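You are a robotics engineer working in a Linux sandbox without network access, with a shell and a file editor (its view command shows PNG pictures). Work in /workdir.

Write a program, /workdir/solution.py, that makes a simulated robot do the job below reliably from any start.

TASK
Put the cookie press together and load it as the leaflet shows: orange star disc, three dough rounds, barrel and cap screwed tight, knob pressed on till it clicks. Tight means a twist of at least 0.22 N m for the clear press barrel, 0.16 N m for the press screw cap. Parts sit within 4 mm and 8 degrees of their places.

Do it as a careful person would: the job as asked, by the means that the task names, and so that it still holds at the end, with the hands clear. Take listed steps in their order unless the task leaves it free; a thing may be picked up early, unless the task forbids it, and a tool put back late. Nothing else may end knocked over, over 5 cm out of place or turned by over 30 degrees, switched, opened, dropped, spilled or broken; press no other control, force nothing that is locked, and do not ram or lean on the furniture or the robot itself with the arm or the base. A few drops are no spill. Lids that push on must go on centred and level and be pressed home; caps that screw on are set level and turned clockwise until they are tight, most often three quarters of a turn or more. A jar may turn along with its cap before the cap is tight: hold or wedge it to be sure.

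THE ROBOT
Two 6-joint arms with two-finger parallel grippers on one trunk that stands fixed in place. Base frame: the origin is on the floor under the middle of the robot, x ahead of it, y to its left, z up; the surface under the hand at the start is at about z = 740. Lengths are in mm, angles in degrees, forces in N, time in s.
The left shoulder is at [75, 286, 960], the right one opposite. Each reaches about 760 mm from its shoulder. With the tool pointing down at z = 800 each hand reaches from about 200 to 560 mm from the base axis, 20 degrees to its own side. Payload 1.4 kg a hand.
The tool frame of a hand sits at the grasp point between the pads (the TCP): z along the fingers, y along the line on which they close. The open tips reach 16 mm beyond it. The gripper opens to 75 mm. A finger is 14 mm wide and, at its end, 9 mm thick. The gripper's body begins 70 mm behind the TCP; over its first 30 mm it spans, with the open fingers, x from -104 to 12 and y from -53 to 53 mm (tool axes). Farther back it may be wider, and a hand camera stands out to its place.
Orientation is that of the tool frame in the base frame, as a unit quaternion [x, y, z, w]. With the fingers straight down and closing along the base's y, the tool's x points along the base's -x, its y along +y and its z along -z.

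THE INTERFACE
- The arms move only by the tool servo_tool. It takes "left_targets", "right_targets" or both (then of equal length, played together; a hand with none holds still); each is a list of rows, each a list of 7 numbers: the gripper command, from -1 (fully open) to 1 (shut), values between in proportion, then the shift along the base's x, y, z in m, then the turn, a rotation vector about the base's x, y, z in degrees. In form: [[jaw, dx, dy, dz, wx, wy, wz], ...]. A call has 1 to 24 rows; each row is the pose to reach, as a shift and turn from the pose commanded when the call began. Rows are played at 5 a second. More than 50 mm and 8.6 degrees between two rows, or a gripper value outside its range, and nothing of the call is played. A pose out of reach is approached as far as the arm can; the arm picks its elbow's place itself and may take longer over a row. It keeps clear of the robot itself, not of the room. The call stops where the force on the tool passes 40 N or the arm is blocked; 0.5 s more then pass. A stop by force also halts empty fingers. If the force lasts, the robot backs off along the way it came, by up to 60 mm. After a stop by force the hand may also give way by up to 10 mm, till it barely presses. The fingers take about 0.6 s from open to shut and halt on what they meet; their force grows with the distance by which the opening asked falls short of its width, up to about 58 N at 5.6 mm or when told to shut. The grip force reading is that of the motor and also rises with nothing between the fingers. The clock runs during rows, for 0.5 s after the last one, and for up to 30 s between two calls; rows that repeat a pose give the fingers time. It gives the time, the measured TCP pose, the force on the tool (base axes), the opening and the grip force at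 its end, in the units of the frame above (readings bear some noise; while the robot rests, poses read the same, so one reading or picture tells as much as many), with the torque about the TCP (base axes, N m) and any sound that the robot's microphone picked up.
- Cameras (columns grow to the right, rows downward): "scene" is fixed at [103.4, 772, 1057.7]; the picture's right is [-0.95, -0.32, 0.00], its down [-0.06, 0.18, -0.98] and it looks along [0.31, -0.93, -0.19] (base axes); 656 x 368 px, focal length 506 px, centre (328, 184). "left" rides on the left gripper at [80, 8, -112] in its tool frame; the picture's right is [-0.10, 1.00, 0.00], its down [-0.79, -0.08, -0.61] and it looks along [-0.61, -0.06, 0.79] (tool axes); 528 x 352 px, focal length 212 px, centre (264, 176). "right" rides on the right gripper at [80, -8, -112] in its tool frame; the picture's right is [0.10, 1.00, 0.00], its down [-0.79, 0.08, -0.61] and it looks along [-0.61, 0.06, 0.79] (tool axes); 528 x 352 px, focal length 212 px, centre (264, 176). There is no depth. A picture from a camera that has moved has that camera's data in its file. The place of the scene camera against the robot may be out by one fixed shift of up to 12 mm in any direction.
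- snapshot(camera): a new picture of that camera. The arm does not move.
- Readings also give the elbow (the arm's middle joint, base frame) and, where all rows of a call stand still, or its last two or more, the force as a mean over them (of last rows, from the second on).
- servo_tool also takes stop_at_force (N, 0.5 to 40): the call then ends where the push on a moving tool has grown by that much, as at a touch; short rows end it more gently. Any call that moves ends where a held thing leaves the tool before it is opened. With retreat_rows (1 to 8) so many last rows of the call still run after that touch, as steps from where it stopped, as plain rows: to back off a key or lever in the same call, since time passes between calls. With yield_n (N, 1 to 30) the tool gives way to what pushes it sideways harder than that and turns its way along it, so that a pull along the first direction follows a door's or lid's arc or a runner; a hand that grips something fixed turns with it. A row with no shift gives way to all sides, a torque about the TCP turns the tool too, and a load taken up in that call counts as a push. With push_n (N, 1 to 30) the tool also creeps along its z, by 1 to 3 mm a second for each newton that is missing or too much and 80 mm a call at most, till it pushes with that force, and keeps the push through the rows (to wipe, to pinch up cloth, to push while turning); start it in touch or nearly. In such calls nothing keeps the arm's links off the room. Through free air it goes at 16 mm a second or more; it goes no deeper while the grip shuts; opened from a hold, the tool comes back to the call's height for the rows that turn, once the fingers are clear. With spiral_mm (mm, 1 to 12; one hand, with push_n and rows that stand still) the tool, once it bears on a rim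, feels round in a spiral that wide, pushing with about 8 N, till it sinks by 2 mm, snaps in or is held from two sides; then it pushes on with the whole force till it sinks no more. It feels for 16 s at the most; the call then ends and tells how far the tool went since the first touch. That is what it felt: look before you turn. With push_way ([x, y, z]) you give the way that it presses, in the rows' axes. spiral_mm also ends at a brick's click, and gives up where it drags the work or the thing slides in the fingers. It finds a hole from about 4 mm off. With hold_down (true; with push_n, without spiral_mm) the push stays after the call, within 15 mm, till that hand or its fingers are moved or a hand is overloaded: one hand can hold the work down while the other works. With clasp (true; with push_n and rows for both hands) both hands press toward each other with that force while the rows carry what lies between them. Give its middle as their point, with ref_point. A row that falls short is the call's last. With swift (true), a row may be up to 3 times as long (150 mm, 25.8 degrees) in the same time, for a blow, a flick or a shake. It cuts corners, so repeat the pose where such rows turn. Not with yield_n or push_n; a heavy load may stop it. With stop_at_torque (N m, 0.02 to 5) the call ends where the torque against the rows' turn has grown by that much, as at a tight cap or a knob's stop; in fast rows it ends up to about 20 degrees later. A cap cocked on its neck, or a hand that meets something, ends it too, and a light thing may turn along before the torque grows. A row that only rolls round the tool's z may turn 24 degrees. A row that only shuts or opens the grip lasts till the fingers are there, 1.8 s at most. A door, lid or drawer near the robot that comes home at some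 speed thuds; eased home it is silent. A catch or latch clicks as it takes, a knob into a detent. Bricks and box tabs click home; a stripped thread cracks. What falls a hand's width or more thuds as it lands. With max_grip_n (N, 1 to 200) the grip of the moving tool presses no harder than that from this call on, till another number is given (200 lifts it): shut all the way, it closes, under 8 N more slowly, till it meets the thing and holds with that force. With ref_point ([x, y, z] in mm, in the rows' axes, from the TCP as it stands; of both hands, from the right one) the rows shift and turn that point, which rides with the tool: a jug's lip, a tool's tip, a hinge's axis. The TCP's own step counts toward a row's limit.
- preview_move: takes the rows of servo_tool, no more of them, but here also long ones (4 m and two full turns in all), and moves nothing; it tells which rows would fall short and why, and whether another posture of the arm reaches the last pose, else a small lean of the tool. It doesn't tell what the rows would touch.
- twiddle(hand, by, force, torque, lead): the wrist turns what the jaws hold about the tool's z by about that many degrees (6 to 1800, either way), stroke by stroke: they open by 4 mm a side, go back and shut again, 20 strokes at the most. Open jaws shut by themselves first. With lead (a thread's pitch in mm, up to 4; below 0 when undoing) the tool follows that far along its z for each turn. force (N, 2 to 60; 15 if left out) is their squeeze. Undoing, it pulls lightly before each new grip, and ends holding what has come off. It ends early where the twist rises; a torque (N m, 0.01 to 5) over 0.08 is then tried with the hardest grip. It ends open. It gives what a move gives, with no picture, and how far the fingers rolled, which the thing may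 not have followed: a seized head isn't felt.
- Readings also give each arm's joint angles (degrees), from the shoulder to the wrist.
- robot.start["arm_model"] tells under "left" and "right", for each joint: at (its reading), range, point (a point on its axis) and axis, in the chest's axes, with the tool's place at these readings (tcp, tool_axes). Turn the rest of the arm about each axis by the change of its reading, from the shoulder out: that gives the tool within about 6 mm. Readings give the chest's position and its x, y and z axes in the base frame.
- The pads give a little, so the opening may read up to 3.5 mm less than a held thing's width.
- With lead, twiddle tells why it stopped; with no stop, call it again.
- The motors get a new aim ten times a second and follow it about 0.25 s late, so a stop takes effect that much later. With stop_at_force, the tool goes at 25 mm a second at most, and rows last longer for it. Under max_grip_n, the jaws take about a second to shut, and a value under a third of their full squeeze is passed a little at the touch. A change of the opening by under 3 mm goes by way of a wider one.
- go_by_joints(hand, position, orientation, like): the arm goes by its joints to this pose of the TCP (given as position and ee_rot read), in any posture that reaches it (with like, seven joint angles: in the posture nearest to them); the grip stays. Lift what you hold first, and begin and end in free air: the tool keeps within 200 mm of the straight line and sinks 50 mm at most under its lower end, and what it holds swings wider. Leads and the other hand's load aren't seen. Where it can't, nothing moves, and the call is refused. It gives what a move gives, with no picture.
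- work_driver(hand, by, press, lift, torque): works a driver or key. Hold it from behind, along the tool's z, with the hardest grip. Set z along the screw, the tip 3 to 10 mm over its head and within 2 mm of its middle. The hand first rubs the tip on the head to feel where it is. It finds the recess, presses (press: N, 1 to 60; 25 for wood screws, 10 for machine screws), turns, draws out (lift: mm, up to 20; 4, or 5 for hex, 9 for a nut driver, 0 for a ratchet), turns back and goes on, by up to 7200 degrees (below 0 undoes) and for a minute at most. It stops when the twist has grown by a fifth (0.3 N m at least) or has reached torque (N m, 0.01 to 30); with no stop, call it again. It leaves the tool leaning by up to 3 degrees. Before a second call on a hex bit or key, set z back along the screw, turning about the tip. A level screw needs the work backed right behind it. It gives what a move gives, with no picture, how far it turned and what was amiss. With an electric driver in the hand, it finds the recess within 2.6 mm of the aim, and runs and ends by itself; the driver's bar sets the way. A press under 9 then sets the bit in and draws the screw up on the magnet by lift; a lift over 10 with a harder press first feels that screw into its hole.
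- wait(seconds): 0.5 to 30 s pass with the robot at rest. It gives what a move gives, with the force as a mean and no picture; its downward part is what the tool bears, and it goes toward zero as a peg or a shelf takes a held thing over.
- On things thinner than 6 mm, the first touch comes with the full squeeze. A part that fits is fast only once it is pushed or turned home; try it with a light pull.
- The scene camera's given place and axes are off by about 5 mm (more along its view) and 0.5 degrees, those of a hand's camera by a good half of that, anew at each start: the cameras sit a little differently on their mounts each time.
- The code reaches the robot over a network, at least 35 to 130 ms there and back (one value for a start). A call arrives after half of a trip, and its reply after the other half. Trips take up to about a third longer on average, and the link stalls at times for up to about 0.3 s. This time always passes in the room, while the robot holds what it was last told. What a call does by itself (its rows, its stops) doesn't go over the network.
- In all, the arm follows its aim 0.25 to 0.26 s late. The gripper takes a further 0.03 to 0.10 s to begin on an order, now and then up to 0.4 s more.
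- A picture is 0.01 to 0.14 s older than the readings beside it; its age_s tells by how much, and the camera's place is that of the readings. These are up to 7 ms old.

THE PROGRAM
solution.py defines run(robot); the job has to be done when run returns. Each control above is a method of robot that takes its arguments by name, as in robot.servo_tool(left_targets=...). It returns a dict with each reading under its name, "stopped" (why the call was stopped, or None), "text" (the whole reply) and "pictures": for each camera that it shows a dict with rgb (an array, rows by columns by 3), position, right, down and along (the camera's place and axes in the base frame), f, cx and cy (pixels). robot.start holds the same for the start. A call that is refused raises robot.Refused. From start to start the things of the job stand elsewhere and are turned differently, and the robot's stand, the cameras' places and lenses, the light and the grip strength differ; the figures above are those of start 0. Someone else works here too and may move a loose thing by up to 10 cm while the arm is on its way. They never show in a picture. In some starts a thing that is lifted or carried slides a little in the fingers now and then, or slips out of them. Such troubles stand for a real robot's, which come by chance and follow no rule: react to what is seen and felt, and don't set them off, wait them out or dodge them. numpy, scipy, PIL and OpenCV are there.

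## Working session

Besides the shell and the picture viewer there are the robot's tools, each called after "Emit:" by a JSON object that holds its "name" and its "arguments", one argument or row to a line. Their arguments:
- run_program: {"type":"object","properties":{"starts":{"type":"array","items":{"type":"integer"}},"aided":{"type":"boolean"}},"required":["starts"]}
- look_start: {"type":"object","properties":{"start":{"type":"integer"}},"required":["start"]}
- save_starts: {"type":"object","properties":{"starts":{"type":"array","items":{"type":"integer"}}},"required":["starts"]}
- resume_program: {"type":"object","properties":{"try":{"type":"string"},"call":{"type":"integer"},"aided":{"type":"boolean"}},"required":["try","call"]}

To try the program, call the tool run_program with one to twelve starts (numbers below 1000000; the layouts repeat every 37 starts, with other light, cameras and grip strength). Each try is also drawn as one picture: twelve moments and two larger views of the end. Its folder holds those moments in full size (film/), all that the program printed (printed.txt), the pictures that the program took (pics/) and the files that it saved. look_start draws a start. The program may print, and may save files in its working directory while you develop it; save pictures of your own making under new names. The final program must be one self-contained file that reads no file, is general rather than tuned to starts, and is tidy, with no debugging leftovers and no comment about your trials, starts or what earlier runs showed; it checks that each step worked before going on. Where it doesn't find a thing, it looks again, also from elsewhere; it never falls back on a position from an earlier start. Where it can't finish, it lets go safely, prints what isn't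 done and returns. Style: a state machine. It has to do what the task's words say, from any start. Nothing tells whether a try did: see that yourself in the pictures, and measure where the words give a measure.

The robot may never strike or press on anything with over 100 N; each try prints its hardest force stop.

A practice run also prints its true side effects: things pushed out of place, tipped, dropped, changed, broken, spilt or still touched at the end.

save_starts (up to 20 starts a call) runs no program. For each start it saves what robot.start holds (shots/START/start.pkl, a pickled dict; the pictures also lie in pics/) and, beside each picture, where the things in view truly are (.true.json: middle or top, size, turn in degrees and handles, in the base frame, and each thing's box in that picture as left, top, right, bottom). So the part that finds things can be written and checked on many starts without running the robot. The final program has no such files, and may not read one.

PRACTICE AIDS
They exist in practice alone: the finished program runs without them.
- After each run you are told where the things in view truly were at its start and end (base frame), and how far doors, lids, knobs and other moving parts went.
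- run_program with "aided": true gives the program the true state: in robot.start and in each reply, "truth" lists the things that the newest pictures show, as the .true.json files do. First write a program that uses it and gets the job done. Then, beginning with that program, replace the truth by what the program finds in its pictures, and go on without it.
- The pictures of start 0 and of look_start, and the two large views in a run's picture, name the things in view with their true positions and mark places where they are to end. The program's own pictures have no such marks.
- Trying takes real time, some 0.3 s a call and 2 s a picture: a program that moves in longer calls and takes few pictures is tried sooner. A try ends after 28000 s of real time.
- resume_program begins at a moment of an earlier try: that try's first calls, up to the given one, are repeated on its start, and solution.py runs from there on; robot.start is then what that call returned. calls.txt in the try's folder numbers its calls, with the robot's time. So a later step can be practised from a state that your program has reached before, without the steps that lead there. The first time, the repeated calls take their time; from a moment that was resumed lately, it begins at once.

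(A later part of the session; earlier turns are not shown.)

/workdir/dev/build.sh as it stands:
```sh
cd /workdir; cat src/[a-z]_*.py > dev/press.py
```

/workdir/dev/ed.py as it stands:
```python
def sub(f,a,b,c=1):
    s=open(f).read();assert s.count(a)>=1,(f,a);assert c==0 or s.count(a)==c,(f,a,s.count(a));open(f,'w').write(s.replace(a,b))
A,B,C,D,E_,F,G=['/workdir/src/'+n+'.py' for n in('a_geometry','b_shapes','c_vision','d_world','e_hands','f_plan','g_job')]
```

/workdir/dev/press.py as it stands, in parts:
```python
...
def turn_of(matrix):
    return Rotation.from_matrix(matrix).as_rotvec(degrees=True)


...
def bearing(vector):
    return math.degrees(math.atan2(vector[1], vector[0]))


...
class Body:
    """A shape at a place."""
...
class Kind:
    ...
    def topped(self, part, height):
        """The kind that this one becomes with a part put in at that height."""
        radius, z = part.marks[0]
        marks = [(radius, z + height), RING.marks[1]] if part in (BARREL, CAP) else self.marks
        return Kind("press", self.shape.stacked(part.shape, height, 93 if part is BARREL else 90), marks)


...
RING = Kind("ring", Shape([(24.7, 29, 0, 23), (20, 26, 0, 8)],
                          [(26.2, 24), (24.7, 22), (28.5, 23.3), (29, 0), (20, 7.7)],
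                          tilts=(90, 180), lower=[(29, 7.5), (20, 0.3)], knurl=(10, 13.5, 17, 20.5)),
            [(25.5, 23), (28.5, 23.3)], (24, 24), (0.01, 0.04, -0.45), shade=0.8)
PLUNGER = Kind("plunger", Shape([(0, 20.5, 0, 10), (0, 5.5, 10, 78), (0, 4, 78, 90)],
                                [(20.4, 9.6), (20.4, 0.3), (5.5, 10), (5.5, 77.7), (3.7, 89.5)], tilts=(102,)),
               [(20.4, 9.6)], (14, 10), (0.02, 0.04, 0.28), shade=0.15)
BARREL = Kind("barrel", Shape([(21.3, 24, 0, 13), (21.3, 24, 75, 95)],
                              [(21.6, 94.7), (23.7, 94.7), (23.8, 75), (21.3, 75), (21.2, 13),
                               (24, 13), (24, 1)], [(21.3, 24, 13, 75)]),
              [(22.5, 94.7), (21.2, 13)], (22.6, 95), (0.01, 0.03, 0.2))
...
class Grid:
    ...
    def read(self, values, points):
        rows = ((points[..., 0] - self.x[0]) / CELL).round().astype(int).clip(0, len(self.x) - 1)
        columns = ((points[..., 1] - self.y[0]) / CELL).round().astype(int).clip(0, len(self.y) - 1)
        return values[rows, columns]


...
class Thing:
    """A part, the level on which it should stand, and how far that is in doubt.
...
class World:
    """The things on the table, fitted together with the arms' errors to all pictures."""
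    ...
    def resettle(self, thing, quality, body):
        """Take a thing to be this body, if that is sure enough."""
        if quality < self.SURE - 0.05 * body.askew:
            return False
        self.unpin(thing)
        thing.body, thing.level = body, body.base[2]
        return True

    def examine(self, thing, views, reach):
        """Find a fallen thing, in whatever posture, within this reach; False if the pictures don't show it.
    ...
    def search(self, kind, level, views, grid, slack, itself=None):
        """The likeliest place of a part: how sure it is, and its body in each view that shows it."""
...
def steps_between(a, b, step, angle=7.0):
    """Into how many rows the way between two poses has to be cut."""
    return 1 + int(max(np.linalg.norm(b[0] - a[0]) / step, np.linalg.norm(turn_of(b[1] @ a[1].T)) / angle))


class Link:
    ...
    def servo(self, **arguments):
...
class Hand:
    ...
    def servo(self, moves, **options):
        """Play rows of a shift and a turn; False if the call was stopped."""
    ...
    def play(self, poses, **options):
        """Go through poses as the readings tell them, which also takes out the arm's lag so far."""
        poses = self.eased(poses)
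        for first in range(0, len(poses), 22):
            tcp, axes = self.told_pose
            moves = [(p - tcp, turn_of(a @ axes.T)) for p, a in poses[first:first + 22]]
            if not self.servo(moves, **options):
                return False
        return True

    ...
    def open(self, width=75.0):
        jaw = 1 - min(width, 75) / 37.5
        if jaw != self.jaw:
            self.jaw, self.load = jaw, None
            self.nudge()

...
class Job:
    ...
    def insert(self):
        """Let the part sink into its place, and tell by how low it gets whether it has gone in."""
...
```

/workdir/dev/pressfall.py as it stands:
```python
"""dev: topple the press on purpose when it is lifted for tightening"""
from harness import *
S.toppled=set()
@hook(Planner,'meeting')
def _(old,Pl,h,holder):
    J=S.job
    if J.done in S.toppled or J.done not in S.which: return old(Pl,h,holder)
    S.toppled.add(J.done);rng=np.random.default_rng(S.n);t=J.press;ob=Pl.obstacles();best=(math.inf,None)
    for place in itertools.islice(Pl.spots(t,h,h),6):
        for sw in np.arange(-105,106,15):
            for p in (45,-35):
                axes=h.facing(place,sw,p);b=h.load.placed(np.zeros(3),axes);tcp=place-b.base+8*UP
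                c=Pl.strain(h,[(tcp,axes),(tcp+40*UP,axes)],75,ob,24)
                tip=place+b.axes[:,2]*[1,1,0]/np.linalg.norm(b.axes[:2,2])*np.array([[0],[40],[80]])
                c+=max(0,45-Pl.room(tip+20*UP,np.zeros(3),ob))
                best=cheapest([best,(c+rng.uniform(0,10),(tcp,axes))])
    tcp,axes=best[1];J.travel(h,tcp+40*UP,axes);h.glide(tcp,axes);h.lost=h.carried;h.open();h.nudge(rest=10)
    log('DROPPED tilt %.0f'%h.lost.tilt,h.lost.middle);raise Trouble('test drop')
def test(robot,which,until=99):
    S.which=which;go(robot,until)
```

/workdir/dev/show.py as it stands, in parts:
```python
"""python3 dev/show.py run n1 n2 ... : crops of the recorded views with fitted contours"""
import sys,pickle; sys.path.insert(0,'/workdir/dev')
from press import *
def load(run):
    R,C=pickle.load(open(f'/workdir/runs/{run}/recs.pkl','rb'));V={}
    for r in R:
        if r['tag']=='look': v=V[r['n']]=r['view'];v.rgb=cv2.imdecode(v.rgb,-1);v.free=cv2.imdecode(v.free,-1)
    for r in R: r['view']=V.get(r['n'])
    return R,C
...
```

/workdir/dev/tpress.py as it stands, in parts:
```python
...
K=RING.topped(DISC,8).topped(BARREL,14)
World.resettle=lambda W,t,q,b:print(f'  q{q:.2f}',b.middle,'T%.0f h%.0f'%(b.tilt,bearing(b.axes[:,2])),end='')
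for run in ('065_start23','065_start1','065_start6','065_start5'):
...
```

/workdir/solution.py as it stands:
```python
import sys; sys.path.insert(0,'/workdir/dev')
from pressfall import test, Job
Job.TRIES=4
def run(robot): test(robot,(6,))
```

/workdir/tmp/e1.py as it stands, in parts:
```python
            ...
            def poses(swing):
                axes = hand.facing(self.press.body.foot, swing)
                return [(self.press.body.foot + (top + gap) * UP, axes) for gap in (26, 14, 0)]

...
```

```bash
cd /workdir; cat dev/show.py | head -30; cat > dev/tpress2.py <<'E'
import sys,time; sys.path.insert(0,'/workdir/dev')
from show import *
np.set_printoptions(precision=1,suppress=True)
World.resettle=lambda W,t,q,b:print(f'  q{q:.2f}',b.middle,'T%.0f h%.0f'%(b.tilt,bearing(b.axes[:,2])),end='')
run=sys.argv[1]
R,C=load(run);L=[r for r in R if r['tag']=='look'];F=[r for r in L if 'found' in r and r['kind'].name=='press']
f=F[0];i=[r['n'] for r in L].index(f['n'])
K=f['kind']
# false levels: earlier views, in which the press didn't lie anywhere
for j in (6,12):
  views=[r['view'] for r in L[j-5:j+1]]
  W=World([]);W.things=[Thing(k,b) for k,b in f['things']]
  for c in ((330,120),(330,-120),(520,0)):
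    t0=time.time();print(run,j,c,end='');W.examine(Thing(K,Body(K.shape,[*c,740],f['prior'].axes)),views,100);print(' %.0fs'%(time.time()-t0),flush=True)
E
(timeout 550 python3 dev/tpress2.py 068_start67 > tmp/a.txt 2>&1 &) ; timeout 550 python3 dev/tpress2.py 068_start60; sleep 20; cat tmp/a.txt
```

```text
"""python3 dev/show.py run n1 n2 ... : crops of the recorded views with fitted contours"""
import sys,pickle; sys.path.insert(0,'/workdir/dev')
from press import *
def load(run):
    R,C=pickle.load(open(f'/workdir/runs/{run}/recs.pkl','rb'));V={}
    for r in R:
        if r['tag']=='look': v=V[r['n']]=r['view'];v.rgb=cv2.imdecode(v.rgb,-1);v.free=cv2.imdecode(v.free,-1)
    for r in R: r['view']=V.get(r['n'])
    return R,C
def crop(v,bodies,centre=None,half=70,scale=3,label=''):
    c=v.project(bodies[0].middle if centre is None else centre)
    M=np.float32([[scale,0,-(c[0]-half-.5)*scale-.5],[0,scale,-(c[1]-half-.5)*scale-.5]])
    im=cv2.warpAffine(v.rgb[...,::-1],M,(int(2*half*scale),)*2,flags=cv2.INTER_CUBIC)
    for b,col in zip(bodies,[(0,255,0),(255,0,255),(0,255,255)]):
        for p in (v.project(b.contour(v.eye)[0])-c+half)*scale: 
            x,y=int(p[0]),int(p[1])
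            if 0<=x<im.shape[1]-1 and 0<=y<im.shape[0]-1: im[y:y+2,x:x+1]=col
    cv2.putText(im,label,(3,14),0,.5,(0,0,255),1);return im
def sheet(ims,cols=4):
    cols=min(cols,len(ims));ims=ims+[ims[0]*0]*(-len(ims)%cols);cv2.imwrite('/workdir/tmp/m.png',np.vstack([np.hstack(ims[i:i+cols]) for i in range(0,len(ims),cols)]))
if __name__=='__main__':
    ims=[];full=False
    for a in sys.argv[1:]:
        if a=='full': full=True;continue
        if 'start' in a: R=load(a)[0];run=a;continue
        rs=[r for r in R if r['n']==int(a)];v=rs[0]['view']
        bs=[r['body'] if r['tag']=='measure' else r['body'].placed(v.tcp,v.tool) for r in rs if 'body' in r][::-1]
        if full: ims.append(v.rgb[...,::-1].copy());cv2.putText(ims[-1],f"{run[-7:]} {a}",(3,14),0,.5,(0,0,255),1)
        else: ims.append(crop(v,bs,None if bs else v.tcp+v.tool[:,2]*30,label=f"{run[-7:]} {a} {rs[0]['state']}",half=65,scale=2.5))
    sheet(ims,2 if full else 4)
068_start60 6 (330, 120)  q0.14 [287.5  75.8 769. ] T90 h-177 183s
068_start60 6 (330, -120)  q0.14 [281.  -61.1 833.5] T8 h120 114s
068_start60 6 (520, 0)  q0.11 [612.6 -98.8 775. ] T90 h163 132s
068_start60 12 (330, 120)  q0.12 [292.   49.9 769. ] T90 h180 103s
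068_start67 6 (330, 120)  q0.14 [350.  135.3 827.5] T0 h0 176s
068_start67 6 (330, -120)  q0.10 [281.  -44.5 827.5] T8 h-0 90s
068_start67 6 (520, 0)  q0.11 [610.9 -28.9 775. ] T90 h150 125s
068_start67 12 (330, 120)  q0.14 [291.9  40.7 827.5] T0 h0 86s
```

```bash
cd /workdir; python3 - <<'E'
import sys; sys.path.insert(0,'dev')
from ed import *
sub(D,'''        """Take a thing to be this body, if that is sure enough."""
        if quality < self.SURE - 0.05 * body.askew:
''','''        """Take a thing to be this body, if that is sure enough; a toppled one shows less, the clear press least."""
        if quality < self.SURE - body.askew * (0.09 if body.shape.height > BARREL.shape.height else 0.05):
''')
sub(E_,'''            moves = [(p - tcp, turn_of(a @ axes.T)) for p, a in poses[first:first + 22]]
            if not self.servo(moves, **options):
''','''            moves = [(p - tcp, turn_of(a @ axes.T)) for p, a in poses[first:first + 22]]
            count = steps_between((tcp, axes), poses[first], 49, 8.5)
            if not self.servo([np.multiply(moves[0], k / count) for k in range(1, count)] + moves, **options):
''')
E
sh dev/build.sh; awk 'length>120{print FILENAME": "FNR": "length}' dev/press.py; python3 - <<'E'
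import sys,pickle; sys.path.insert(0,'/workdir/dev')
from harness import *
# the lag before the refused rows
for run,n0 in(('068_start48',445),('068_start60',364),('068_start43',477)):
    recs,calls=pickle.load(open(f'/workdir/runs/{run}/recs.pkl','rb'))
    C={c[0]:c for c in calls};n,st,name,k,o=C[n0];h='left' if 'left_targets' in k else 'right'
    prev=next(C[m][4] for m in range(n0-1,0,-1) if h+'_ee_rot' in C[m][4])
    rows=np.array(k[h+'_targets']);R0=Rotation.from_quat(prev[h+'_ee_rot']);R1=Rotation.from_quat(o[h+'_ee_rot'])
    want=Rotation.from_rotvec(rows[-1,4:],degrees=True)*R0
    steps=[(Rotation.from_rotvec(a,degrees=True).inv()*Rotation.from_rotvec(b,degrees=True)).magnitude()*57.3 for a,b in zip(rows[:-1,4:],rows[1:,4:])]
    print(run,len(rows),'last step %.1f'%steps[-1],'lag %.1f deg'%((want*R1.inv()).magnitude()*57.3),np.array(prev[h+'_position'])+rows[-1,1:4]*1000-o[h+'_position'])
print(BARREL.shape.height,PLUNGER.shape.height,RING.topped(BARREL,14).shape.height)
E
```

```text
dev/press.py: 281: 154
068_start48 22 last step 7.2 lag 2.7 deg [-10.1   3.4  -1.1]
068_start60 22 last step 6.4 lag 6.2 deg [ 0.2 -0.7  3.9]
068_start43 22 last step 7.2 lag 5.9 deg [-7.6  8.1 -5.3]
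95 90 109
```

```bash
cd /workdir; sed -n 281p dev/press.py; grep -v "# DEV" dev/press.py > solution.py; cp solution.py tmp/solution_069.py; rm -rf tmp/src069; cp -r src tmp/src069; python3 -c "
import ast,re
s=open('solution.py').read();t=ast.parse(s)
print(len(s.splitlines()),max(map(len,s.splitlines())))
names=[n.name for n in ast.walk(t) if isinstance(n,(ast.FunctionDef,ast.ClassDef))]+[x.id for n in t.body if isinstance(n,ast.Assign) for y in n.targets for x in ast.walk(y) if isinstance(x,ast.Name)]
print('unused',[n for n in set(names) if len(re.findall(r'\b'+n+r'\b',s))<2])
print([l for l in s.splitlines() if re.search(r'open\(.*[\'\"]|pickle|truth|print\(|trial|start \d',l)])
"; python3 -m pyflakes solution.py 2>&1 | head
```

```text
def _kind(name, d): return next((k for k in VIVID + PLAIN if k.name == name), None) or (lambda k: (k.__dict__.update(d), k)[1])(Kind.__new__(Kind))  # DEV
2094 120
unused []
['                print(f"{state.__name__}: {trouble}")', '        print("not done:", ", ".join(step.kind.name for step in STEPS[self.done:]) or "the last look at the press")']
python3.13: No module named pyflakes
```

Emit:
{"name": "run_program", "arguments": {
  "starts": [212,213,214,215,216,217,218,219,220,221,222,223]
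}}

```text
start 212: the program ran to its end; ended at 751 s after 430 calls; force stops 0; side effects: none; picture: runs/069_start212/film.png
truly, at the start (base frame, mm): press foot ring middle [596.0, -136.0, 752.0], turned 42.0 degrees; orange star disc middle [494.0, 77.0, 760.0], turned -88.0 degrees; cocoa dough round middle [291.0, -104.0, 756.0], turned -109.0 degrees; vanilla dough round middle [384.0, -32.0, 752.0], turned -77.0 degrees; cocoa dough round middle [354.0, -225.0, 752.0], turned 139.0 degrees; press plunger middle [580.0, -51.0, 785.0], turned -169.0 degrees; clear press barrel middle [468.0, 178.0, 787.0], turned -165.0 degrees; press screw cap middle [503.0, -265.0, 748.0], turned 117.0 degrees; red press knob middle [320.0, -3.0, 754.0], turned -52.0 degrees; yellow flower disc middle [414.0, 74.0, 760.0], turned -88.0 degrees; small white board middle [415.0, -127.0, 743.0], turned -86.0 degrees; wooden disc rest middle [494.0, 77.0, 749.0], turned -88.0 degrees; clear square lid middle [383.0, -422.0, 760.0], turned -90.0 degrees; brown carton middle [338.0, 364.0, 754.0], turned -86.0 degrees; blue clover disc middle [574.0, 80.0, 760.0], turned -88.0 degrees; yellow carton middle [448.0, 364.0, 754.0], turned -95.0 degrees
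truly, at the end (base frame, mm): press foot ring middle [332.0, 82.0, 752.0], turned 72.0 degrees; cocoa dough round middle [332.0, 82.0, 765.0], turned -98.0 degrees; vanilla dough round middle [331.0, 82.0, 789.0], turned -81.0 degrees; cocoa dough round middle [333.0, 81.0, 813.0], turned 161.0 degrees; press plunger middle [332.0, 83.0, 870.0], turned -150.0 degrees; clear press barrel middle [332.0, 82.0, 800.0], turned 74.0 degrees; press screw cap middle [332.0, 82.0, 845.0], turned -23.0 degrees; red press knob middle [332.0, 83.0, 919.0], turned -42.0 degrees; brown carton middle [338.0, 364.0, 754.0], turned -86.0 degrees; clear square lid middle [383.0, -422.0, 760.0], turned -90.0 degrees; pink cookie mailer right front ear middle [321.0, 547.0, 741.0], turned to -0.0 degrees (shut 90.0, open 0.0); pink cookie mailer right inner wall middle [400.0, 473.0, 741.0], turned to -0.0 degrees (shut 90.0, open 0.0); yellow carton middle [448.0, 364.0, 754.0], turned -95.0 degrees; pink cookie mailer right outer wall middle [400.0, 536.0, 741.0], turned to -0.0 degrees (shut 90.0, open 0.0); clear gift box middle [383.0, -622.0, 758.0], turned -90.0 degrees; pink cookie mailer front wall middle [320.0, 659.0, 741.0], turned to 0.0 degrees (shut 90.0, open 0.0)
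truly, parts that move: pink cookie mailer right inner wall turns from 90 (shut) to 0 (open) degrees: -0 at the start, -0 to -0 on the way, -0 at the end; pink cookie mailer right wall top turns from 90 (shut) to 0 (open) degrees: -0 at the start, -0 to -0 on the way, -0 at the end; pink cookie mailer right front ear turns from 90 (shut) to 0 (open) degrees: -0 at the start, -0 to -0 on the way, -0 at the end; pink cookie mailer right outer wall turns from 90 (shut) to 0 (open) degrees: -0 at the start, -0 to -0 on the way, -0 at the end; pink cookie mailer right back ear turns from 90 (shut) to 0 (open) degrees: 0 at the start, 0 to 0 on the way, 0 at the end; pink cookie mailer front wall turns from 90 (shut) to 0 (open) degrees: 0 at the start, 0 to 0 on the way, 0 at the end

start 213: the program ran to its end; ended at 778 s after 473 calls; force stops 0; side effects: none; picture: runs/069_start213/film.png
truly, at the start (base frame, mm): press foot ring middle [541.0, -35.0, 752.0], turned -79.0 degrees; orange star disc middle [369.0, 182.0, 760.0], turned -57.0 degrees; cocoa dough round middle [415.0, -133.0, 752.0], turned 63.0 degrees; vanilla dough round middle [284.0, 57.0, 752.0], turned -93.0 degrees; cocoa dough round middle [361.0, -4.0, 758.0], turned -100.0 degrees; press plunger middle [509.0, -118.0, 785.0], turned -49.0 degrees; clear press barrel middle [339.0, -133.0, 787.0], turned 13.0 degrees; press screw cap middle [573.0, 143.0, 748.0], turned 93.0 degrees; red press knob middle [557.0, 328.0, 754.0], turned -131.0 degrees; brown carton middle [288.0, 464.0, 754.0], turned -86.0 degrees; yellow carton middle [398.0, 464.0, 754.0], turned -95.0 degrees; clear square lid middle [333.0, -322.0, 760.0], turned -90.0 degrees; pink cookie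 mailer right inner wall middle [350.0, 573.0, 741.0], turned to -0.0 degrees (shut 90.0, open 0.0); small white board middle [352.0, -37.0, 743.0], turned -85.0 degrees; pink cookie mailer right wall top middle [350.0, 604.0, 741.0], turned to -0.0 degrees (shut 90.0, open 0.0); pink cookie mailer right front ear middle [271.0, 647.0, 741.0], turned to -0.0 degrees (shut 90.0, open 0.0)
truly, at the end (base frame, mm): press foot ring middle [393.0, 68.0, 752.0], turned -62.0 degrees; cocoa dough round middle [394.0, 66.0, 813.0], turned 75.0 degrees; vanilla dough round middle [392.0, 68.0, 789.0], turned -66.0 degrees; cocoa dough round middle [392.0, 68.0, 765.0], turned -77.0 degrees; press plunger middle [392.0, 67.0, 870.0], turned -26.0 degrees; clear press barrel middle [393.0, 68.0, 800.0], turned -158.0 degrees; press screw cap middle [393.0, 68.0, 845.0], turned -109.0 degrees; red press knob middle [392.0, 67.0, 919.0], turned -169.0 degrees; brown carton middle [288.0, 464.0, 754.0], turned -86.0 degrees; clear square lid middle [333.0, -322.0, 760.0], turned -90.0 degrees; clear gift box middle [333.0, -522.0, 758.0], turned -90.0 degrees; yellow carton middle [398.0, 464.0, 754.0], turned -95.0 degrees; pink cookie mailer right inner wall middle [350.0, 573.0, 741.0], turned to -0.0 degrees (shut 90.0, open 0.0); red divider strip middle [466.0, -427.0, 760.0], turned -90.0 degrees; yellow flower disc middle [302.0, 138.0, 760.0], turned -57.0 degrees; wooden disc rest middle [369.0, 182.0, 749.0], turned -57.0 degrees
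truly, parts that move: pink cookie mailer right inner wall turns from 90 (shut) to 0 (open) degrees: -0 at the start, -0 to -0 on the way, -0 at the end; pink cookie mailer right wall top turns from 90 (shut) to 0 (open) degrees: -0 at the start, -0 to -0 on the way, -0 at the end; pink cookie mailer right front ear turns from 90 (shut) to 0 (open) degrees: -0 at the start, -0 to -0 on the way, -0 at the end; pink cookie mailer right outer wall turns from 90 (shut) to 0 (open) degrees: -0 at the start, -0 to -0 on the way, -0 at the end

start 214: the program ran to its end; ended at 800 s after 481 calls; force stops 0; side effects: none; picture: runs/069_start214/film.png
truly, at the start (base frame, mm): press foot ring middle [318.0, -229.0, 752.0], turned -6.0 degrees; orange star disc middle [337.0, 121.0, 760.0], turned -86.0 degrees; cocoa dough round middle [339.0, -79.0, 758.0], turned -177.0 degrees; vanilla dough round middle [540.0, -177.0, 752.0], turned 20.0 degrees; cocoa dough round middle [240.0, 205.0, 752.0], turned 59.0 degrees; press plunger middle [546.0, -26.0, 785.0], turned -101.0 degrees; clear press barrel middle [283.0, 21.0, 787.0], turned 38.0 degrees; press screw cap middle [444.0, 8.0, 748.0], turned -72.0 degrees; red press knob middle [419.0, 262.0, 754.0], turned 22.0 degrees; yellow flower disc middle [257.0, 115.0, 760.0], turned -86.0 degrees; wooden disc rest middle [337.0, 121.0, 749.0], turned -86.0 degrees; blue clover disc middle [417.0, 127.0, 760.0], turned -86.0 degrees; small white board middle [382.0, -112.0, 743.0], turned -101.0 degrees; yellow carton middle [348.0, 364.0, 754.0], turned -95.0 degrees; brown carton middle [238.0, 364.0, 754.0], turned -86.0 degrees; green carton middle [458.0, 364.0, 754.0], turned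 -87.0 degrees
truly, at the end (base frame, mm): press foot ring middle [407.0, -221.0, 752.0], turned -19.0 degrees; cocoa dough round middle [406.0, -221.0, 765.0], turned 149.0 degrees; vanilla dough round middle [408.0, -222.0, 789.0], turned 101.0 degrees; cocoa dough round middle [408.0, -221.0, 813.0], turned 3.0 degrees; press plunger middle [406.0, -221.0, 870.0], turned -126.0 degrees; clear press barrel middle [407.0, -221.0, 800.0], turned 160.0 degrees; press screw cap middle [407.0, -221.0, 845.0], turned -2.0 degrees; red press knob middle [406.0, -221.0, 919.0], turned -73.0 degrees; brown carton middle [238.0, 364.0, 754.0], turned -86.0 degrees; clear square lid middle [283.0, -422.0, 760.0], turned -90.0 degrees; yellow carton middle [348.0, 364.0, 754.0], turned -95.0 degrees; pink cookie mailer right inner wall middle [300.0, 473.0, 741.0], turned to -0.0 degrees (shut 90.0, open 0.0); pink cookie mailer right outer wall middle [300.0, 536.0, 741.0], turned to -0.0 degrees (shut 90.0, open 0.0); red divider strip middle [416.0, -527.0, 760.0], turned -90.0 degrees; pink cookie mailer right back ear middle [379.0, 547.0, 741.0], turned to 0.0 degrees (shut 90.0, open 0.0); green carton middle [458.0, 364.0, 754.0], turned -87.0 degrees
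truly, parts that move: pink cookie mailer right inner wall turns from 90 (shut) to 0 (open) degrees: -0 at the start, -0 to -0 on the way, -0 at the end; pink cookie mailer right wall top turns from 90 (shut) to 0 (open) degrees: -0 at the start, -0 to -0 on the way, -0 at the end; pink cookie mailer right outer wall turns from 90 (shut) to 0 (open) degrees: -0 at the start, -0 to -0 on the way, -0 at the end; pink cookie mailer right front ear turns from 90 (shut) to 0 (open) degrees: -0 at the start, -0 to -0 on the way, -0 at the end; pink cookie mailer right back ear turns from 90 (shut) to 0 (open) degrees: 0 at the start, 0 to 0 on the way, 0 at the end

start 215: the program ran to its end; ended at 760 s after 449 calls; force stops 0; side effects: none; picture: runs/069_start215/film.png
truly, at the start (base frame, mm): press foot ring middle [295.0, 42.0, 752.0], turned -68.0 degrees; orange star disc middle [350.0, 138.0, 760.0], turned -88.0 degrees; cocoa dough round middle [495.0, 39.0, 752.0], turned -31.0 degrees; vanilla dough round middle [397.0, 10.0, 752.0], turned -77.0 degrees; cocoa dough round middle [281.0, -49.0, 758.0], turned -90.0 degrees; press plunger middle [353.0, -175.0, 785.0], turned -94.0 degrees; clear press barrel middle [462.0, 219.0, 787.0], turned -111.0 degrees; press screw cap middle [560.0, -140.0, 748.0], turned -63.0 degrees; red press knob middle [562.0, 60.0, 754.0], turned -99.0 degrees; small white board middle [363.0, -86.0, 743.0], turned -90.0 degrees; yellow flower disc middle [270.0, 135.0, 760.0], turned -88.0 degrees; wooden disc rest middle [350.0, 138.0, 749.0], turned -88.0 degrees; blue clover disc middle [430.0, 141.0, 760.0], turned -88.0 degrees; brown carton middle [288.0, 414.0, 754.0], turned -86.0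 degrees; yellow carton middle [398.0, 414.0, 754.0], turned -95.0 degrees; green carton middle [508.0, 414.0, 754.0], turned -87.0 degrees
truly, at the end (base frame, mm): press foot ring middle [341.0, 229.0, 752.0], turned -100.0 degrees; cocoa dough round middle [340.0, 227.0, 765.0], turned 75.0 degrees; vanilla dough round middle [340.0, 228.0, 789.0], turned -61.0 degrees; cocoa dough round middle [341.0, 227.0, 813.0], turned -60.0 degrees; press plunger middle [340.0, 228.0, 870.0], turned -59.0 degrees; clear press barrel middle [341.0, 229.0, 800.0], turned 52.0 degrees; press screw cap middle [341.0, 229.0, 845.0], turned -166.0 degrees; red press knob middle [340.0, 228.0, 919.0], turned -88.0 degrees; brown carton middle [288.0, 414.0, 754.0], turned -86.0 degrees; clear square lid middle [333.0, -372.0, 760.0], turned -90.0 degrees; yellow carton middle [398.0, 414.0, 754.0], turned -95.0 degrees; pink cookie mailer right inner wall middle [350.0, 523.0, 741.0], turned to -0.0 degrees (shut 90.0, open 0.0); pink cookie mailer right wall top middle [350.0, 554.0, 741.0], turned to -0.0 degrees (shut 90.0, open 0.0); clear gift box middle [333.0, -572.0, 758.0], turned -90.0 degrees; pink cookie mailer right outer wall middle [350.0, 586.0, 741.0], turned to -0.0 degrees (shut 90.0, open 0.0); red divider strip middle [467.0, -477.0, 760.0], turned -90.0 degrees
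truly, parts that move: pink cookie mailer right inner wall turns from 90 (shut) to 0 (open) degrees: -0 at the start, -0 to -0 on the way, -0 at the end; pink cookie mailer right wall top turns from 90 (shut) to 0 (open) degrees: -0 at the start, -0 to -0 on the way, -0 at the end; pink cookie mailer right outer wall turns from 90 (shut) to 0 (open) degrees: -0 at the start, -0 to -0 on the way, -0 at the end
line_up: the left hand lost its load

start 216: the program ran to its end; ended at 763 s after 448 calls; force stops 0; side effects: none; picture: runs/069_start216/film.png
truly, at the start (base frame, mm): press foot ring middle [230.0, 14.0, 752.0], turned 152.0 degrees; orange star disc middle [366.0, 166.0, 760.0], turned -90.0 degrees; cocoa dough round middle [354.0, 90.0, 752.0], turned 82.0 degrees; vanilla dough round middle [523.0, 40.0, 752.0], turned -7.0 degrees; cocoa dough round middle [560.0, -162.0, 752.0], turned 71.0 degrees; press plunger middle [336.0, 20.0, 785.0], turned 128.0 degrees; clear press barrel middle [427.0, 71.0, 787.0], turned -122.0 degrees; press screw cap middle [415.0, -184.0, 748.0], turned -3.0 degrees; red press knob middle [495.0, 272.0, 754.0], turned 62.0 degrees; small white board middle [363.0, -86.0, 743.0], turned -90.0 degrees; yellow flower disc middle [286.0, 166.0, 760.0], turned -90.0 degrees; wooden disc rest middle [366.0, 166.0, 749.0], turned -90.0 degrees; blue clover disc middle [446.0, 165.0, 760.0], turned -90.0 degrees; clear square lid middle [333.0, -372.0, 760.0], turned -90.0 degrees; brown carton middle [288.0, 414.0, 754.0], turned -86.0 degrees; yellow carton middle [398.0, 414.0, 754.0], turned -95.0 degrees
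truly, at the end (base frame, mm): press foot ring middle [323.0, -168.0, 752.0], turned 121.0 degrees; cocoa dough round middle [324.0, -170.0, 813.0], turned 137.0 degrees; vanilla dough round middle [324.0, -168.0, 789.0], turned -20.0 degrees; cocoa dough round middle [323.0, -170.0, 765.0], turned -180.0 degrees; press plunger middle [323.0, -168.0, 870.0], turned 95.0 degrees; clear press barrel middle [323.0, -168.0, 800.0], turned 0.0 degrees; press screw cap middle [323.0, -168.0, 845.0], turned 175.0 degrees; red press knob middle [323.0, -168.0, 919.0], turned 106.0 degrees; clear square lid middle [333.0, -372.0, 760.0], turned -90.0 degrees; yellow carton middle [398.0, 414.0, 754.0], turned -95.0 degrees; clear gift box middle [333.0, -572.0, 758.0], turned -90.0 degrees; yellow flower disc middle [286.0, 166.0, 760.0], turned -90.0 degrees; red divider strip middle [467.0, -477.0, 760.0], turned -90.0 degrees; wooden disc rest middle [366.0, 166.0, 749.0], turned -90.0 degrees; red divider strip middle [500.0, -477.0, 760.0], turned -90.0 degrees; green carton middle [508.0, 414.0, 754.0], turned -87.0 degrees
truly, parts that move: pink cookie mailer right inner wall turns from 90 (shut) to 0 (open) degrees: -0 at the start, -0 to -0 on the way, -0 at the end; pink cookie mailer right wall top turns from 90 (shut) to 0 (open) degrees: -0 at the start, -0 to -0 on the way, -0 at the end; pink cookie mailer right front ear turns from 90 (shut) to 0 (open) degrees: -0 at the start, -0 to -0 on the way, -0 at the end; pink cookie mailer right outer wall turns from 90 (shut) to 0 (open) degrees: -0 at the start, -0 to -0 on the way, -0 at the end

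start 217: the program ran to its end; ended at 831 s after 494 calls; force stops 0; side effects: none; picture: runs/069_start217/film.png
truly, at the start (base frame, mm): press foot ring middle [330.0, -63.0, 752.0], turned -91.0 degrees; orange star disc middle [361.0, 92.0, 760.0], turned -88.0 degrees; cocoa dough round middle [257.0, -27.0, 752.0], turned 66.0 degrees; vanilla dough round middle [322.0, -149.0, 758.0], turned -13.0 degrees; cocoa dough round middle [516.0, -68.0, 752.0], turned 121.0 degrees; press plunger middle [517.0, -226.0, 785.0], turned -168.0 degrees; clear press barrel middle [348.0, -272.0, 787.0], turned -137.0 degrees; press screw cap middle [421.0, -44.0, 748.0], turned 95.0 degrees; red press knob middle [586.0, 23.0, 754.0], turned 6.0 degrees; yellow flower disc middle [281.0, 89.0, 760.0], turned -88.0 degrees; small white board middle [363.0, -186.0, 743.0], turned -90.0 degrees; wooden disc rest middle [361.0, 92.0, 749.0], turned -88.0 degrees; blue clover disc middle [441.0, 95.0, 760.0], turned -88.0 degrees; clear square lid middle [333.0, -472.0, 760.0], turned -90.0 degrees; brown carton middle [288.0, 314.0, 754.0], turned -86.0 degrees; yellow carton middle [398.0, 314.0, 754.0], turned -95.0 degrees
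truly, at the end (base frame, mm): press foot ring middle [341.0, -73.0, 752.0], turned 148.0 degrees; cocoa dough round middle [341.0, -71.0, 813.0], turned 68.0 degrees; vanilla dough round middle [342.0, -72.0, 789.0], turned 58.0 degrees; cocoa dough round middle [341.0, -74.0, 765.0], turned 136.0 degrees; press plunger middle [340.0, -73.0, 870.0], turned -137.0 degrees; clear press barrel middle [341.0, -73.0, 800.0], turned -52.0 degrees; press screw cap middle [341.0, -73.0, 845.0], turned 145.0 degrees; red press knob middle [340.0, -73.0, 919.0], turned -41.0 degrees; brown carton middle [288.0, 314.0, 754.0], turned -86.0 degrees; clear square lid middle [333.0, -472.0, 760.0], turned -90.0 degrees; pink cookie mailer right inner wall middle [350.0, 423.0, 741.0], turned to -0.0 degrees (shut 90.0, open 0.0); pink cookie mailer right outer wall middle [350.0, 486.0, 741.0], turned to -0.0 degrees (shut 90.0, open 0.0); yellow carton middle [398.0, 314.0, 754.0], turned -95.0 degrees; pink cookie mailer right back ear middle [429.0, 497.0, 741.0], turned to 0.0 degrees (shut 90.0, open 0.0); pink cookie mailer middle [350.0, 609.0, 741.0], turned -90.0 degrees; small white board middle [363.0, -186.0, 743.0], turned -90.0 degrees
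truly, parts that move: pink cookie mailer right inner wall turns from 90 (shut) to 0 (open) degrees: -0 at the start, -0 to -0 on the way, -0 at the end; pink cookie mailer right wall top turns from 90 (shut) to 0 (open) degrees: -0 at the start, -0 to -0 on the way, -0 at the end; pink cookie mailer right outer wall turns from 90 (shut) to 0 (open) degrees: -0 at the start, -0 to -0 on the way, -0 at the end; pink cookie mailer right front ear turns from 90 (shut) to 0 (open) degrees: -0 at the start, -0 to -0 on the way, -0 at the end; pink cookie mailer right back ear turns from 90 (shut) to 0 (open) degrees: 0 at the start, 0 to 0 on the way, 0 at the end
tighten: the cap isn't tight yet
fetch: there is no way to take the knob

start 218: the program ran to its end; ended at 838 s after 508 calls; force stops 0; side effects: none; picture: runs/069_start218/film.png
truly, at the start (base frame, mm): press foot ring middle [401.0, -58.0, 752.0], turned -146.0 degrees; orange star disc middle [421.0, 99.0, 760.0], turned -78.0 degrees; cocoa dough round middle [312.0, -28.0, 752.0], turned -140.0 degrees; vanilla dough round middle [621.0, -43.0, 752.0], turned -38.0 degrees; cocoa dough round middle [391.0, -154.0, 758.0], turned -148.0 degrees; press plunger middle [569.0, -232.0, 785.0], turned 17.0 degrees; clear press barrel middle [581.0, -119.0, 787.0], turned 172.0 degrees; press screw cap middle [647.0, -219.0, 748.0], turned -174.0 degrees; red press knob middle [485.0, -64.0, 754.0], turned -55.0 degrees; yellow flower disc middle [343.0, 82.0, 760.0], turned -78.0 degrees; wooden disc rest middle [421.0, 99.0, 749.0], turned -78.0 degrees; small white board middle [411.0, -188.0, 743.0], turned -103.0 degrees; blue clover disc middle [499.0, 117.0, 760.0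], turned -78.0 degrees; brown carton middle [338.0, 314.0, 754.0], turned -86.0 degrees; yellow carton middle [448.0, 314.0, 754.0], turned -95.0 degrees; clear square lid middle [383.0, -472.0, 760.0], turned -90.0 degrees
truly, at the end (base frame, mm): press foot ring middle [420.0, -58.0, 752.0], turned -158.0 degrees; orange star disc middle [420.0, -58.0, 750.0], turned -70.0 degrees; cocoa dough round middle [419.0, -58.0, 765.0], turned -161.0 degrees; vanilla dough round middle [420.0, -59.0, 789.0], turned -35.0 degrees; cocoa dough round middle [420.0, -57.0, 813.0], turned -123.0 degrees; press plunger middle [420.0, -59.0, 870.0], turned -115.0 degrees; clear press barrel middle [420.0, -58.0, 800.0], turned -11.0 degrees; press screw cap middle [420.0, -58.0, 845.0], turned 31.0 degrees; red press knob middle [420.0, -59.0, 919.0], turned -66.0 degrees; brown carton middle [338.0, 314.0, 754.0], turned -86.0 degrees; pink cookie mailer right front ear middle [321.0, 497.0, 741.0], turned to -0.0 degrees (shut 90.0, open 0.0); clear square lid middle [383.0, -472.0, 760.0], turned -90.0 degrees; pink cookie mailer right inner wall middle [400.0, 423.0, 741.0], turned to -0.0 degrees (shut 90.0, open 0.0); pink cookie mailer right wall top middle [400.0, 454.0, 741.0], turned to -0.0 degrees (shut 90.0, open 0.0); pink cookie mailer right outer wall middle [400.0, 486.0, 741.0], turned to -0.0 degrees (shut 90.0, open 0.0); yellow carton middle [448.0, 314.0, 754.0], turned -95.0 degrees
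truly, parts that move: pink cookie mailer right inner wall turns from 90 (shut) to 0 (open) degrees: -0 at the start, -0 to -0 on the way, -0 at the end; pink cookie mailer right wall top turns from 90 (shut) to 0 (open) degrees: -0 at the start, -0 to -0 on the way, -0 at the end; pink cookie mailer right front ear turns from 90 (shut) to 0 (open) degrees: -0 at the start, -0 to -0 on the way, -0 at the end; pink cookie mailer right outer wall turns from 90 (shut) to 0 (open) degrees: -0 at the start, -0 to -0 on the way, -0 at the end
fetch: there is no way to take the knob
insert: the knob doesn't go in

start 219: the program ran to its end; ended at 691 s after 410 calls; force stops 0; side effects: none; picture: runs/069_start219/film.png
truly, at the start (base frame, mm): press foot ring middle [334.0, -105.0, 752.0], turned 1.0 degrees; orange star disc middle [406.0, 57.0, 760.0], turned -98.0 degrees; cocoa dough round middle [373.0, -329.0, 752.0], turned -128.0 degrees; vanilla dough round middle [482.0, -143.0, 752.0], turned 133.0 degrees; cocoa dough round middle [542.0, -318.0, 752.0], turned -174.0 degrees; press plunger middle [583.0, 97.0, 785.0], turned -110.0 degrees; clear press barrel middle [567.0, -71.0, 787.0], turned -138.0 degrees; press screw cap middle [585.0, -213.0, 748.0], turned -75.0 degrees; red press knob middle [385.0, -35.0, 754.0], turned -105.0 degrees; pink cookie mailer right front ear middle [321.0, 447.0, 741.0], turned to -0.0 degrees (shut 90.0, open 0.0); brown carton middle [338.0, 264.0, 754.0], turned -86.0 degrees; pink cookie mailer right inner wall middle [400.0, 373.0, 741.0], turned to -0.0 degrees (shut 90.0, open 0.0); pink cookie mailer right wall top middle [400.0, 404.0, 741.0], turned to -0.0 degrees (shut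 90.0, open 0.0); pink cookie mailer right outer wall middle [400.0, 436.0, 741.0], turned to -0.0 degrees (shut 90.0, open 0.0); small white board middle [413.0, -236.0, 743.0], turned -90.0 degrees; yellow carton middle [448.0, 264.0, 754.0], turned -95.0 degrees
truly, at the end (base frame, mm): press foot ring middle [346.0, -111.0, 752.0], turned -11.0 degrees; cocoa dough round middle [346.0, -110.0, 765.0], turned -96.0 degrees; vanilla dough round middle [345.0, -111.0, 789.0], turned 141.0 degrees; cocoa dough round middle [345.0, -111.0, 813.0], turned -147.0 degrees; press plunger middle [345.0, -111.0, 870.0], turned -152.0 degrees; clear press barrel middle [346.0, -111.0, 800.0], turned 34.0 degrees; press screw cap middle [346.0, -111.0, 845.0], turned 122.0 degrees; red press knob middle [345.0, -111.0, 919.0], turned -94.0 degrees; pink cookie mailer right front ear middle [321.0, 447.0, 741.0], turned to -0.0 degrees (shut 90.0, open 0.0); brown carton middle [338.0, 264.0, 754.0], turned -86.0 degrees; pink cookie mailer right inner wall middle [400.0, 373.0, 741.0], turned to -0.0 degrees (shut 90.0, open 0.0); pink cookie mailer right outer wall middle [400.0, 436.0, 741.0], turned to -0.0 degrees (shut 90.0, open 0.0); clear square lid middle [383.0, -522.0, 760.0], turned -90.0 degrees; pink cookie mailer front wall middle [320.0, 559.0, 741.0], turned to 0.0 degrees (shut 90.0, open 0.0); small white board middle [413.0, -236.0, 743.0], turned -90.0 degrees; yellow carton middle [448.0, 264.0, 754.0], turned -95.0 degrees
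truly, parts that move: pink cookie mailer right front ear turns from 90 (shut) to 0 (open) degrees: -0 at the start, -0 to -0 on the way, -0 at the end; pink cookie mailer right inner wall turns from 90 (shut) to 0 (open) degrees: -0 at the start, -0 to -0 on the way, -0 at the end; pink cookie mailer right wall top turns from 90 (shut) to 0 (open) degrees: -0 at the start, -0 to -0 on the way, -0 at the end; pink cookie mailer right outer wall turns from 90 (shut) to 0 (open) degrees: -0 at the start, -0 to -0 on the way, -0 at the end; pink cookie mailer front wall turns from 90 (shut) to 0 (open) degrees: 0 at the start, 0 to 0 on the way, 0 at the end

start 220: the program ran to its end; ended at 782 s after 461 calls; force stops 0; side effects: none; picture: runs/069_start220/film.png
truly, at the start (base frame, mm): press foot ring middle [350.0, 100.0, 752.0], turned 27.0 degrees; orange star disc middle [338.0, 216.0, 760.0], turned -81.0 degrees; cocoa dough round middle [452.0, -167.0, 752.0], turned -136.0 degrees; vanilla dough round middle [216.0, -125.0, 752.0], turned 29.0 degrees; cocoa dough round middle [422.0, -90.0, 758.0], turned 36.0 degrees; press plunger middle [402.0, -5.0, 785.0], turned 10.0 degrees; clear press barrel middle [492.0, 114.0, 787.0], turned 107.0 degrees; press screw cap middle [582.0, -44.0, 748.0], turned -128.0 degrees; red press knob middle [522.0, 275.0, 754.0], turned 47.0 degrees; clear square lid middle [333.0, -372.0, 760.0], turned -90.0 degrees; yellow flower disc middle [259.0, 204.0, 760.0], turned -81.0 degrees; wooden disc rest middle [338.0, 216.0, 749.0], turned -81.0 degrees; clear gift box middle [333.0, -572.0, 758.0], turned -90.0 degrees; blue clover disc middle [417.0, 228.0, 760.0], turned -81.0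 degrees; red divider strip middle [466.0, -477.0, 760.0], turned -90.0 degrees; red divider strip middle [499.0, -477.0, 760.0], turned -90.0 degrees
truly, at the end (base frame, mm): press foot ring middle [347.0, 91.0, 752.0], turned 61.0 degrees; vanilla dough round middle [348.0, 90.0, 789.0], turned 9.0 degrees; cocoa dough round middle [348.0, 92.0, 765.0], turned 121.0 degrees; press plunger middle [347.0, 91.0, 870.0], turned 21.0 degrees; clear press barrel middle [347.0, 91.0, 800.0], turned -104.0 degrees; press screw cap middle [347.0, 91.0, 845.0], turned 70.0 degrees; red press knob middle [347.0, 91.0, 919.0], turned 14.0 degrees; clear square lid middle [333.0, -372.0, 760.0], turned -90.0 degrees; yellow flower disc middle [259.0, 204.0, 760.0], turned -81.0 degrees; wooden disc rest middle [338.0, 216.0, 749.0], turned -81.0 degrees; clear gift box middle [333.0, -572.0, 758.0], turned -90.0 degrees; blue clover disc middle [417.0, 228.0, 760.0], turned -81.0 degrees; red divider strip middle [466.0, -477.0, 760.0], turned -90.0 degrees; green carton middle [508.0, 414.0, 754.0], turned -87.0 degrees; red divider strip middle [499.0, -477.0, 760.0], turned -90.0 degrees; wooden strip rack middle [516.0, -477.0, 749.0], turned -90.0 degrees
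truly, parts that move: pink cookie mailer right inner wall turns from 90 (shut) to 0 (open) degrees: -0 at the start, -0 to -0 on the way, -0 at the end; pink cookie mailer right wall top turns from 90 (shut) to 0 (open) degrees: -0 at the start, -0 to -0 on the way, -0 at the end; pink cookie mailer right outer wall turns from 90 (shut) to 0 (open) degrees: -0 at the start, -0 to -0 on the way, -0 at the end
feel_disc: the disc doesn't lie flat

start 221: the program ran to its end; ended at 791 s after 478 calls; force stops 0; side effects: none; picture: runs/069_start221/film.png
truly, at the start (base frame, mm): press foot ring middle [349.0, 122.0, 752.0], turned -173.0 degrees; orange star disc middle [368.0, 214.0, 760.0], turned -90.0 degrees; cocoa dough round middle [244.0, 131.0, 752.0], turned 163.0 degrees; vanilla dough round middle [378.0, -2.0, 758.0], turned 29.0 degrees; cocoa dough round middle [243.0, -46.0, 752.0], turned 56.0 degrees; press plunger middle [576.0, -75.0, 785.0], turned -123.0 degrees; clear press barrel middle [363.0, 371.0, 787.0], turned -170.0 degrees; press screw cap middle [477.0, -144.0, 748.0], turned 36.0 degrees; red press knob middle [555.0, 265.0, 754.0], turned -105.0 degrees; clear square lid middle [333.0, -322.0, 760.0], turned -90.0 degrees; red divider strip middle [466.0, -427.0, 760.0], turned -90.0 degrees; yellow flower disc middle [288.0, 214.0, 760.0], turned -90.0 degrees; clear gift box middle [333.0, -522.0, 758.0], turned -90.0 degrees; red divider strip middle [499.0, -427.0, 760.0], turned -90.0 degrees; brown carton middle [288.0, 464.0, 754.0], turned -86.0 degrees; wooden disc rest middle [368.0, 214.0, 749.0], turned -90.0 degrees
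truly, at the end (base frame, mm): press foot ring middle [427.0, 90.0, 752.0], turned -179.0 degrees; cocoa dough round middle [427.0, 90.0, 765.0], turned 159.0 degrees; vanilla dough round middle [428.0, 90.0, 789.0], turned 19.0 degrees; cocoa dough round middle [428.0, 90.0, 813.0], turned 95.0 degrees; press plunger middle [427.0, 90.0, 870.0], turned -106.0 degrees; clear press barrel middle [427.0, 90.0, 800.0], turned -48.0 degrees; press screw cap middle [427.0, 90.0, 845.0], turned -124.0 degrees; red press knob middle [427.0, 90.0, 919.0], turned -131.0 degrees; brown carton middle [288.0, 464.0, 754.0], turned -86.0 degrees; clear square lid middle [333.0, -322.0, 760.0], turned -90.0 degrees; clear gift box middle [333.0, -522.0, 758.0], turned -90.0 degrees; yellow flower disc middle [288.0, 214.0, 760.0], turned -90.0 degrees; yellow carton middle [398.0, 464.0, 754.0], turned -95.0 degrees; red divider strip middle [466.0, -427.0, 760.0], turned -90.0 degrees; pink cookie mailer right inner wall middle [350.0, 573.0, 741.0], turned to -0.0 degrees (shut 90.0, open 0.0); wooden disc rest middle [368.0, 214.0, 749.0], turned -90.0 degrees
truly, parts that move: pink cookie mailer right inner wall turns from 90 (shut) to 0 (open) degrees: -0 at the start, -0 to -0 on the way, -0 at the end

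start 222: the program ran to its end; ended at 638 s after 373 calls; force stops 0; side effects: none; picture: runs/069_start222/film.png
truly, at the start (base frame, mm): press foot ring middle [264.0, -4.0, 752.0], turned -59.0 degrees; orange star disc middle [335.0, 92.0, 760.0], turned -90.0 degrees; cocoa dough round middle [421.0, -8.0, 752.0], turned 149.0 degrees; vanilla dough round middle [561.0, 133.0, 752.0], turned -63.0 degrees; cocoa dough round middle [279.0, -217.0, 752.0], turned 153.0 degrees; press plunger middle [548.0, -55.0, 785.0], turned 136.0 degrees; clear press barrel middle [401.0, -227.0, 787.0], turned -16.0 degrees; press screw cap middle [539.0, -134.0, 748.0], turned -99.0 degrees; red press knob middle [364.0, 168.0, 754.0], turned 154.0 degrees; yellow flower disc middle [255.0, 92.0, 760.0], turned -90.0 degrees; wooden disc rest middle [335.0, 92.0, 749.0], turned -90.0 degrees; blue clover disc middle [415.0, 91.0, 760.0], turned -90.0 degrees; small white board middle [363.0, -136.0, 743.0], turned -90.0 degrees; clear square lid middle [333.0, -422.0, 760.0], turned -90.0 degrees; brown carton middle [288.0, 364.0, 754.0], turned -86.0 degrees; yellow carton middle [398.0, 364.0, 754.0], turned -95.0 degrees
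truly, at the end (base frame, mm): press foot ring middle [255.0, 0.0, 752.0], turned -68.0 degrees; cocoa dough round middle [254.0, 0.0, 765.0], turned 99.0 degrees; vanilla dough round middle [255.0, -1.0, 789.0], turned -9.0 degrees; cocoa dough round middle [254.0, 0.0, 813.0], turned 174.0 degrees; press plunger middle [254.0, 0.0, 870.0], turned 152.0 degrees; clear press barrel middle [255.0, 0.0, 800.0], turned -176.0 degrees; press screw cap middle [255.0, 0.0, 845.0], turned 120.0 degrees; red press knob middle [254.0, 0.0, 919.0], turned 133.0 degrees; brown carton middle [288.0, 364.0, 754.0], turned -86.0 degrees; clear square lid middle [333.0, -422.0, 760.0], turned -90.0 degrees; pink cookie mailer right inner wall middle [350.0, 473.0, 741.0], turned to -0.0 degrees (shut 90.0, open 0.0); yellow carton middle [398.0, 364.0, 754.0], turned -95.0 degrees; clear gift box middle [333.0, -622.0, 758.0], turned -90.0 degrees; red divider strip middle [466.0, -527.0, 760.0], turned -90.0 degrees; green carton middle [508.0, 364.0, 754.0], turned -87.0 degrees; yellow flower disc middle [255.0, 92.0, 760.0], turned -90.0 degrees
truly, parts that move: pink cookie mailer right inner wall turns from 90 (shut) to 0 (open) degrees: -0 at the start, -0 to -0 on the way, -0 at the end; pink cookie mailer right wall top turns from 90 (shut) to 0 (open) degrees: -0 at the start, -0 to -0 on the way, -0 at the end; pink cookie mailer right outer wall turns from 90 (shut) to 0 (open) degrees: -0 at the start, -0 to -0 on the way, -0 at the end; pink cookie mailer right front ear turns from 90 (shut) to 0 (open) degrees: -0 at the start, -0 to -0 on the way, -0 at the end; pink cookie mailer front wall turns from 90 (shut) to 0 (open) degrees: 0 at the start, 0 to 0 on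 the way, 0 at the end; pink cookie mailer right back ear turns from 90 (shut) to 0 (open) degrees: 0 at the start, 0 to 0 on the way, 0 at the end; pink cookie mailer right lid wing turns from 90 (shut) to 0 (open) degrees: 0 at the start, 0 to 0 on the way, 0 at the end

start 223: the program ran to its end; ended at 701 s after 406 calls; force stops 0; side effects: none; picture: runs/069_start223/film.png
truly, at the start (base frame, mm): press foot ring middle [346.0, -60.0, 752.0], turned 25.0 degrees; orange star disc middle [356.0, 92.0, 760.0], turned -91.0 degrees; cocoa dough round middle [277.0, -237.0, 755.0], turned 75.0 degrees; vanilla dough round middle [268.0, 4.0, 752.0], turned 9.0 degrees; cocoa dough round middle [452.0, -15.0, 752.0], turned -141.0 degrees; press plunger middle [419.0, 244.0, 785.0], turned 63.0 degrees; clear press barrel middle [507.0, -277.0, 787.0], turned 51.0 degrees; press screw cap middle [554.0, -149.0, 748.0], turned 169.0 degrees; red press knob middle [587.0, 148.0, 754.0], turned -43.0 degrees; yellow flower disc middle [276.0, 93.0, 760.0], turned -91.0 degrees; small white board middle [363.0, -186.0, 743.0], turned -90.0 degrees; wooden disc rest middle [356.0, 92.0, 749.0], turned -91.0 degrees; blue clover disc middle [436.0, 90.0, 760.0], turned -91.0 degrees; brown carton middle [288.0, 314.0, 754.0], turned -86.0 degrees; yellow carton middle [398.0, 314.0, 754.0], turned -95.0 degrees; clear square lid middle [333.0, -472.0, 760.0], turned -90.0 degrees
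truly, at the end (base frame, mm): press foot ring middle [366.0, -67.0, 752.0], turned 14.0 degrees; cocoa dough round middle [365.0, -67.0, 813.0], turned 89.0 degrees; vanilla dough round middle [366.0, -66.0, 789.0], turned 90.0 degrees; cocoa dough round middle [366.0, -67.0, 765.0], turned 133.0 degrees; press plunger middle [366.0, -67.0, 870.0], turned 12.0 degrees; clear press barrel middle [366.0, -67.0, 800.0], turned -159.0 degrees; press screw cap middle [366.0, -67.0, 845.0], turned 3.0 degrees; red press knob middle [366.0, -67.0, 919.0], turned -77.0 degrees; brown carton middle [288.0, 314.0, 754.0], turned -86.0 degrees; clear square lid middle [333.0, -472.0, 760.0], turned -90.0 degrees; pink cookie mailer right inner wall middle [350.0, 423.0, 741.0], turned to -0.0 degrees (shut 90.0, open 0.0); pink cookie mailer right outer wall middle [350.0, 486.0, 741.0], turned to -0.0 degrees (shut 90.0, open 0.0); yellow carton middle [398.0, 314.0, 754.0], turned -95.0 degrees; pink cookie mailer front wall middle [270.0, 609.0, 741.0], turned to 0.0 degrees (shut 90.0, open 0.0); pink cookie mailer right back ear middle [429.0, 497.0, 741.0], turned to 0.0 degrees (shut 90.0, open 0.0); small white board middle [363.0, -186.0, 743.0], turned -90.0 degrees
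truly, parts that move: pink cookie mailer right inner wall turns from 90 (shut) to 0 (open) degrees: -0 at the start, -0 to -0 on the way, -0 at the end; pink cookie mailer right wall top turns from 90 (shut) to 0 (open) degrees: -0 at the start, -0 to -0 on the way, -0 at the end; pink cookie mailer right outer wall turns from 90 (shut) to 0 (open) degrees: -0 at the start, -0 to -0 on the way, -0 at the end; pink cookie mailer right front ear turns from 90 (shut) to 0 (open) degrees: -0 at the start, -0 to -0 on the way, -0 at the end; pink cookie mailer front wall turns from 90 (shut) to 0 (open) degrees: 0 at the start, 0 to 0 on the way, 0 at the end; pink cookie mailer right back ear turns from 90 (shut) to 0 (open) degrees: 0 at the start, 0 to 0 on the way, 0 at the end
```

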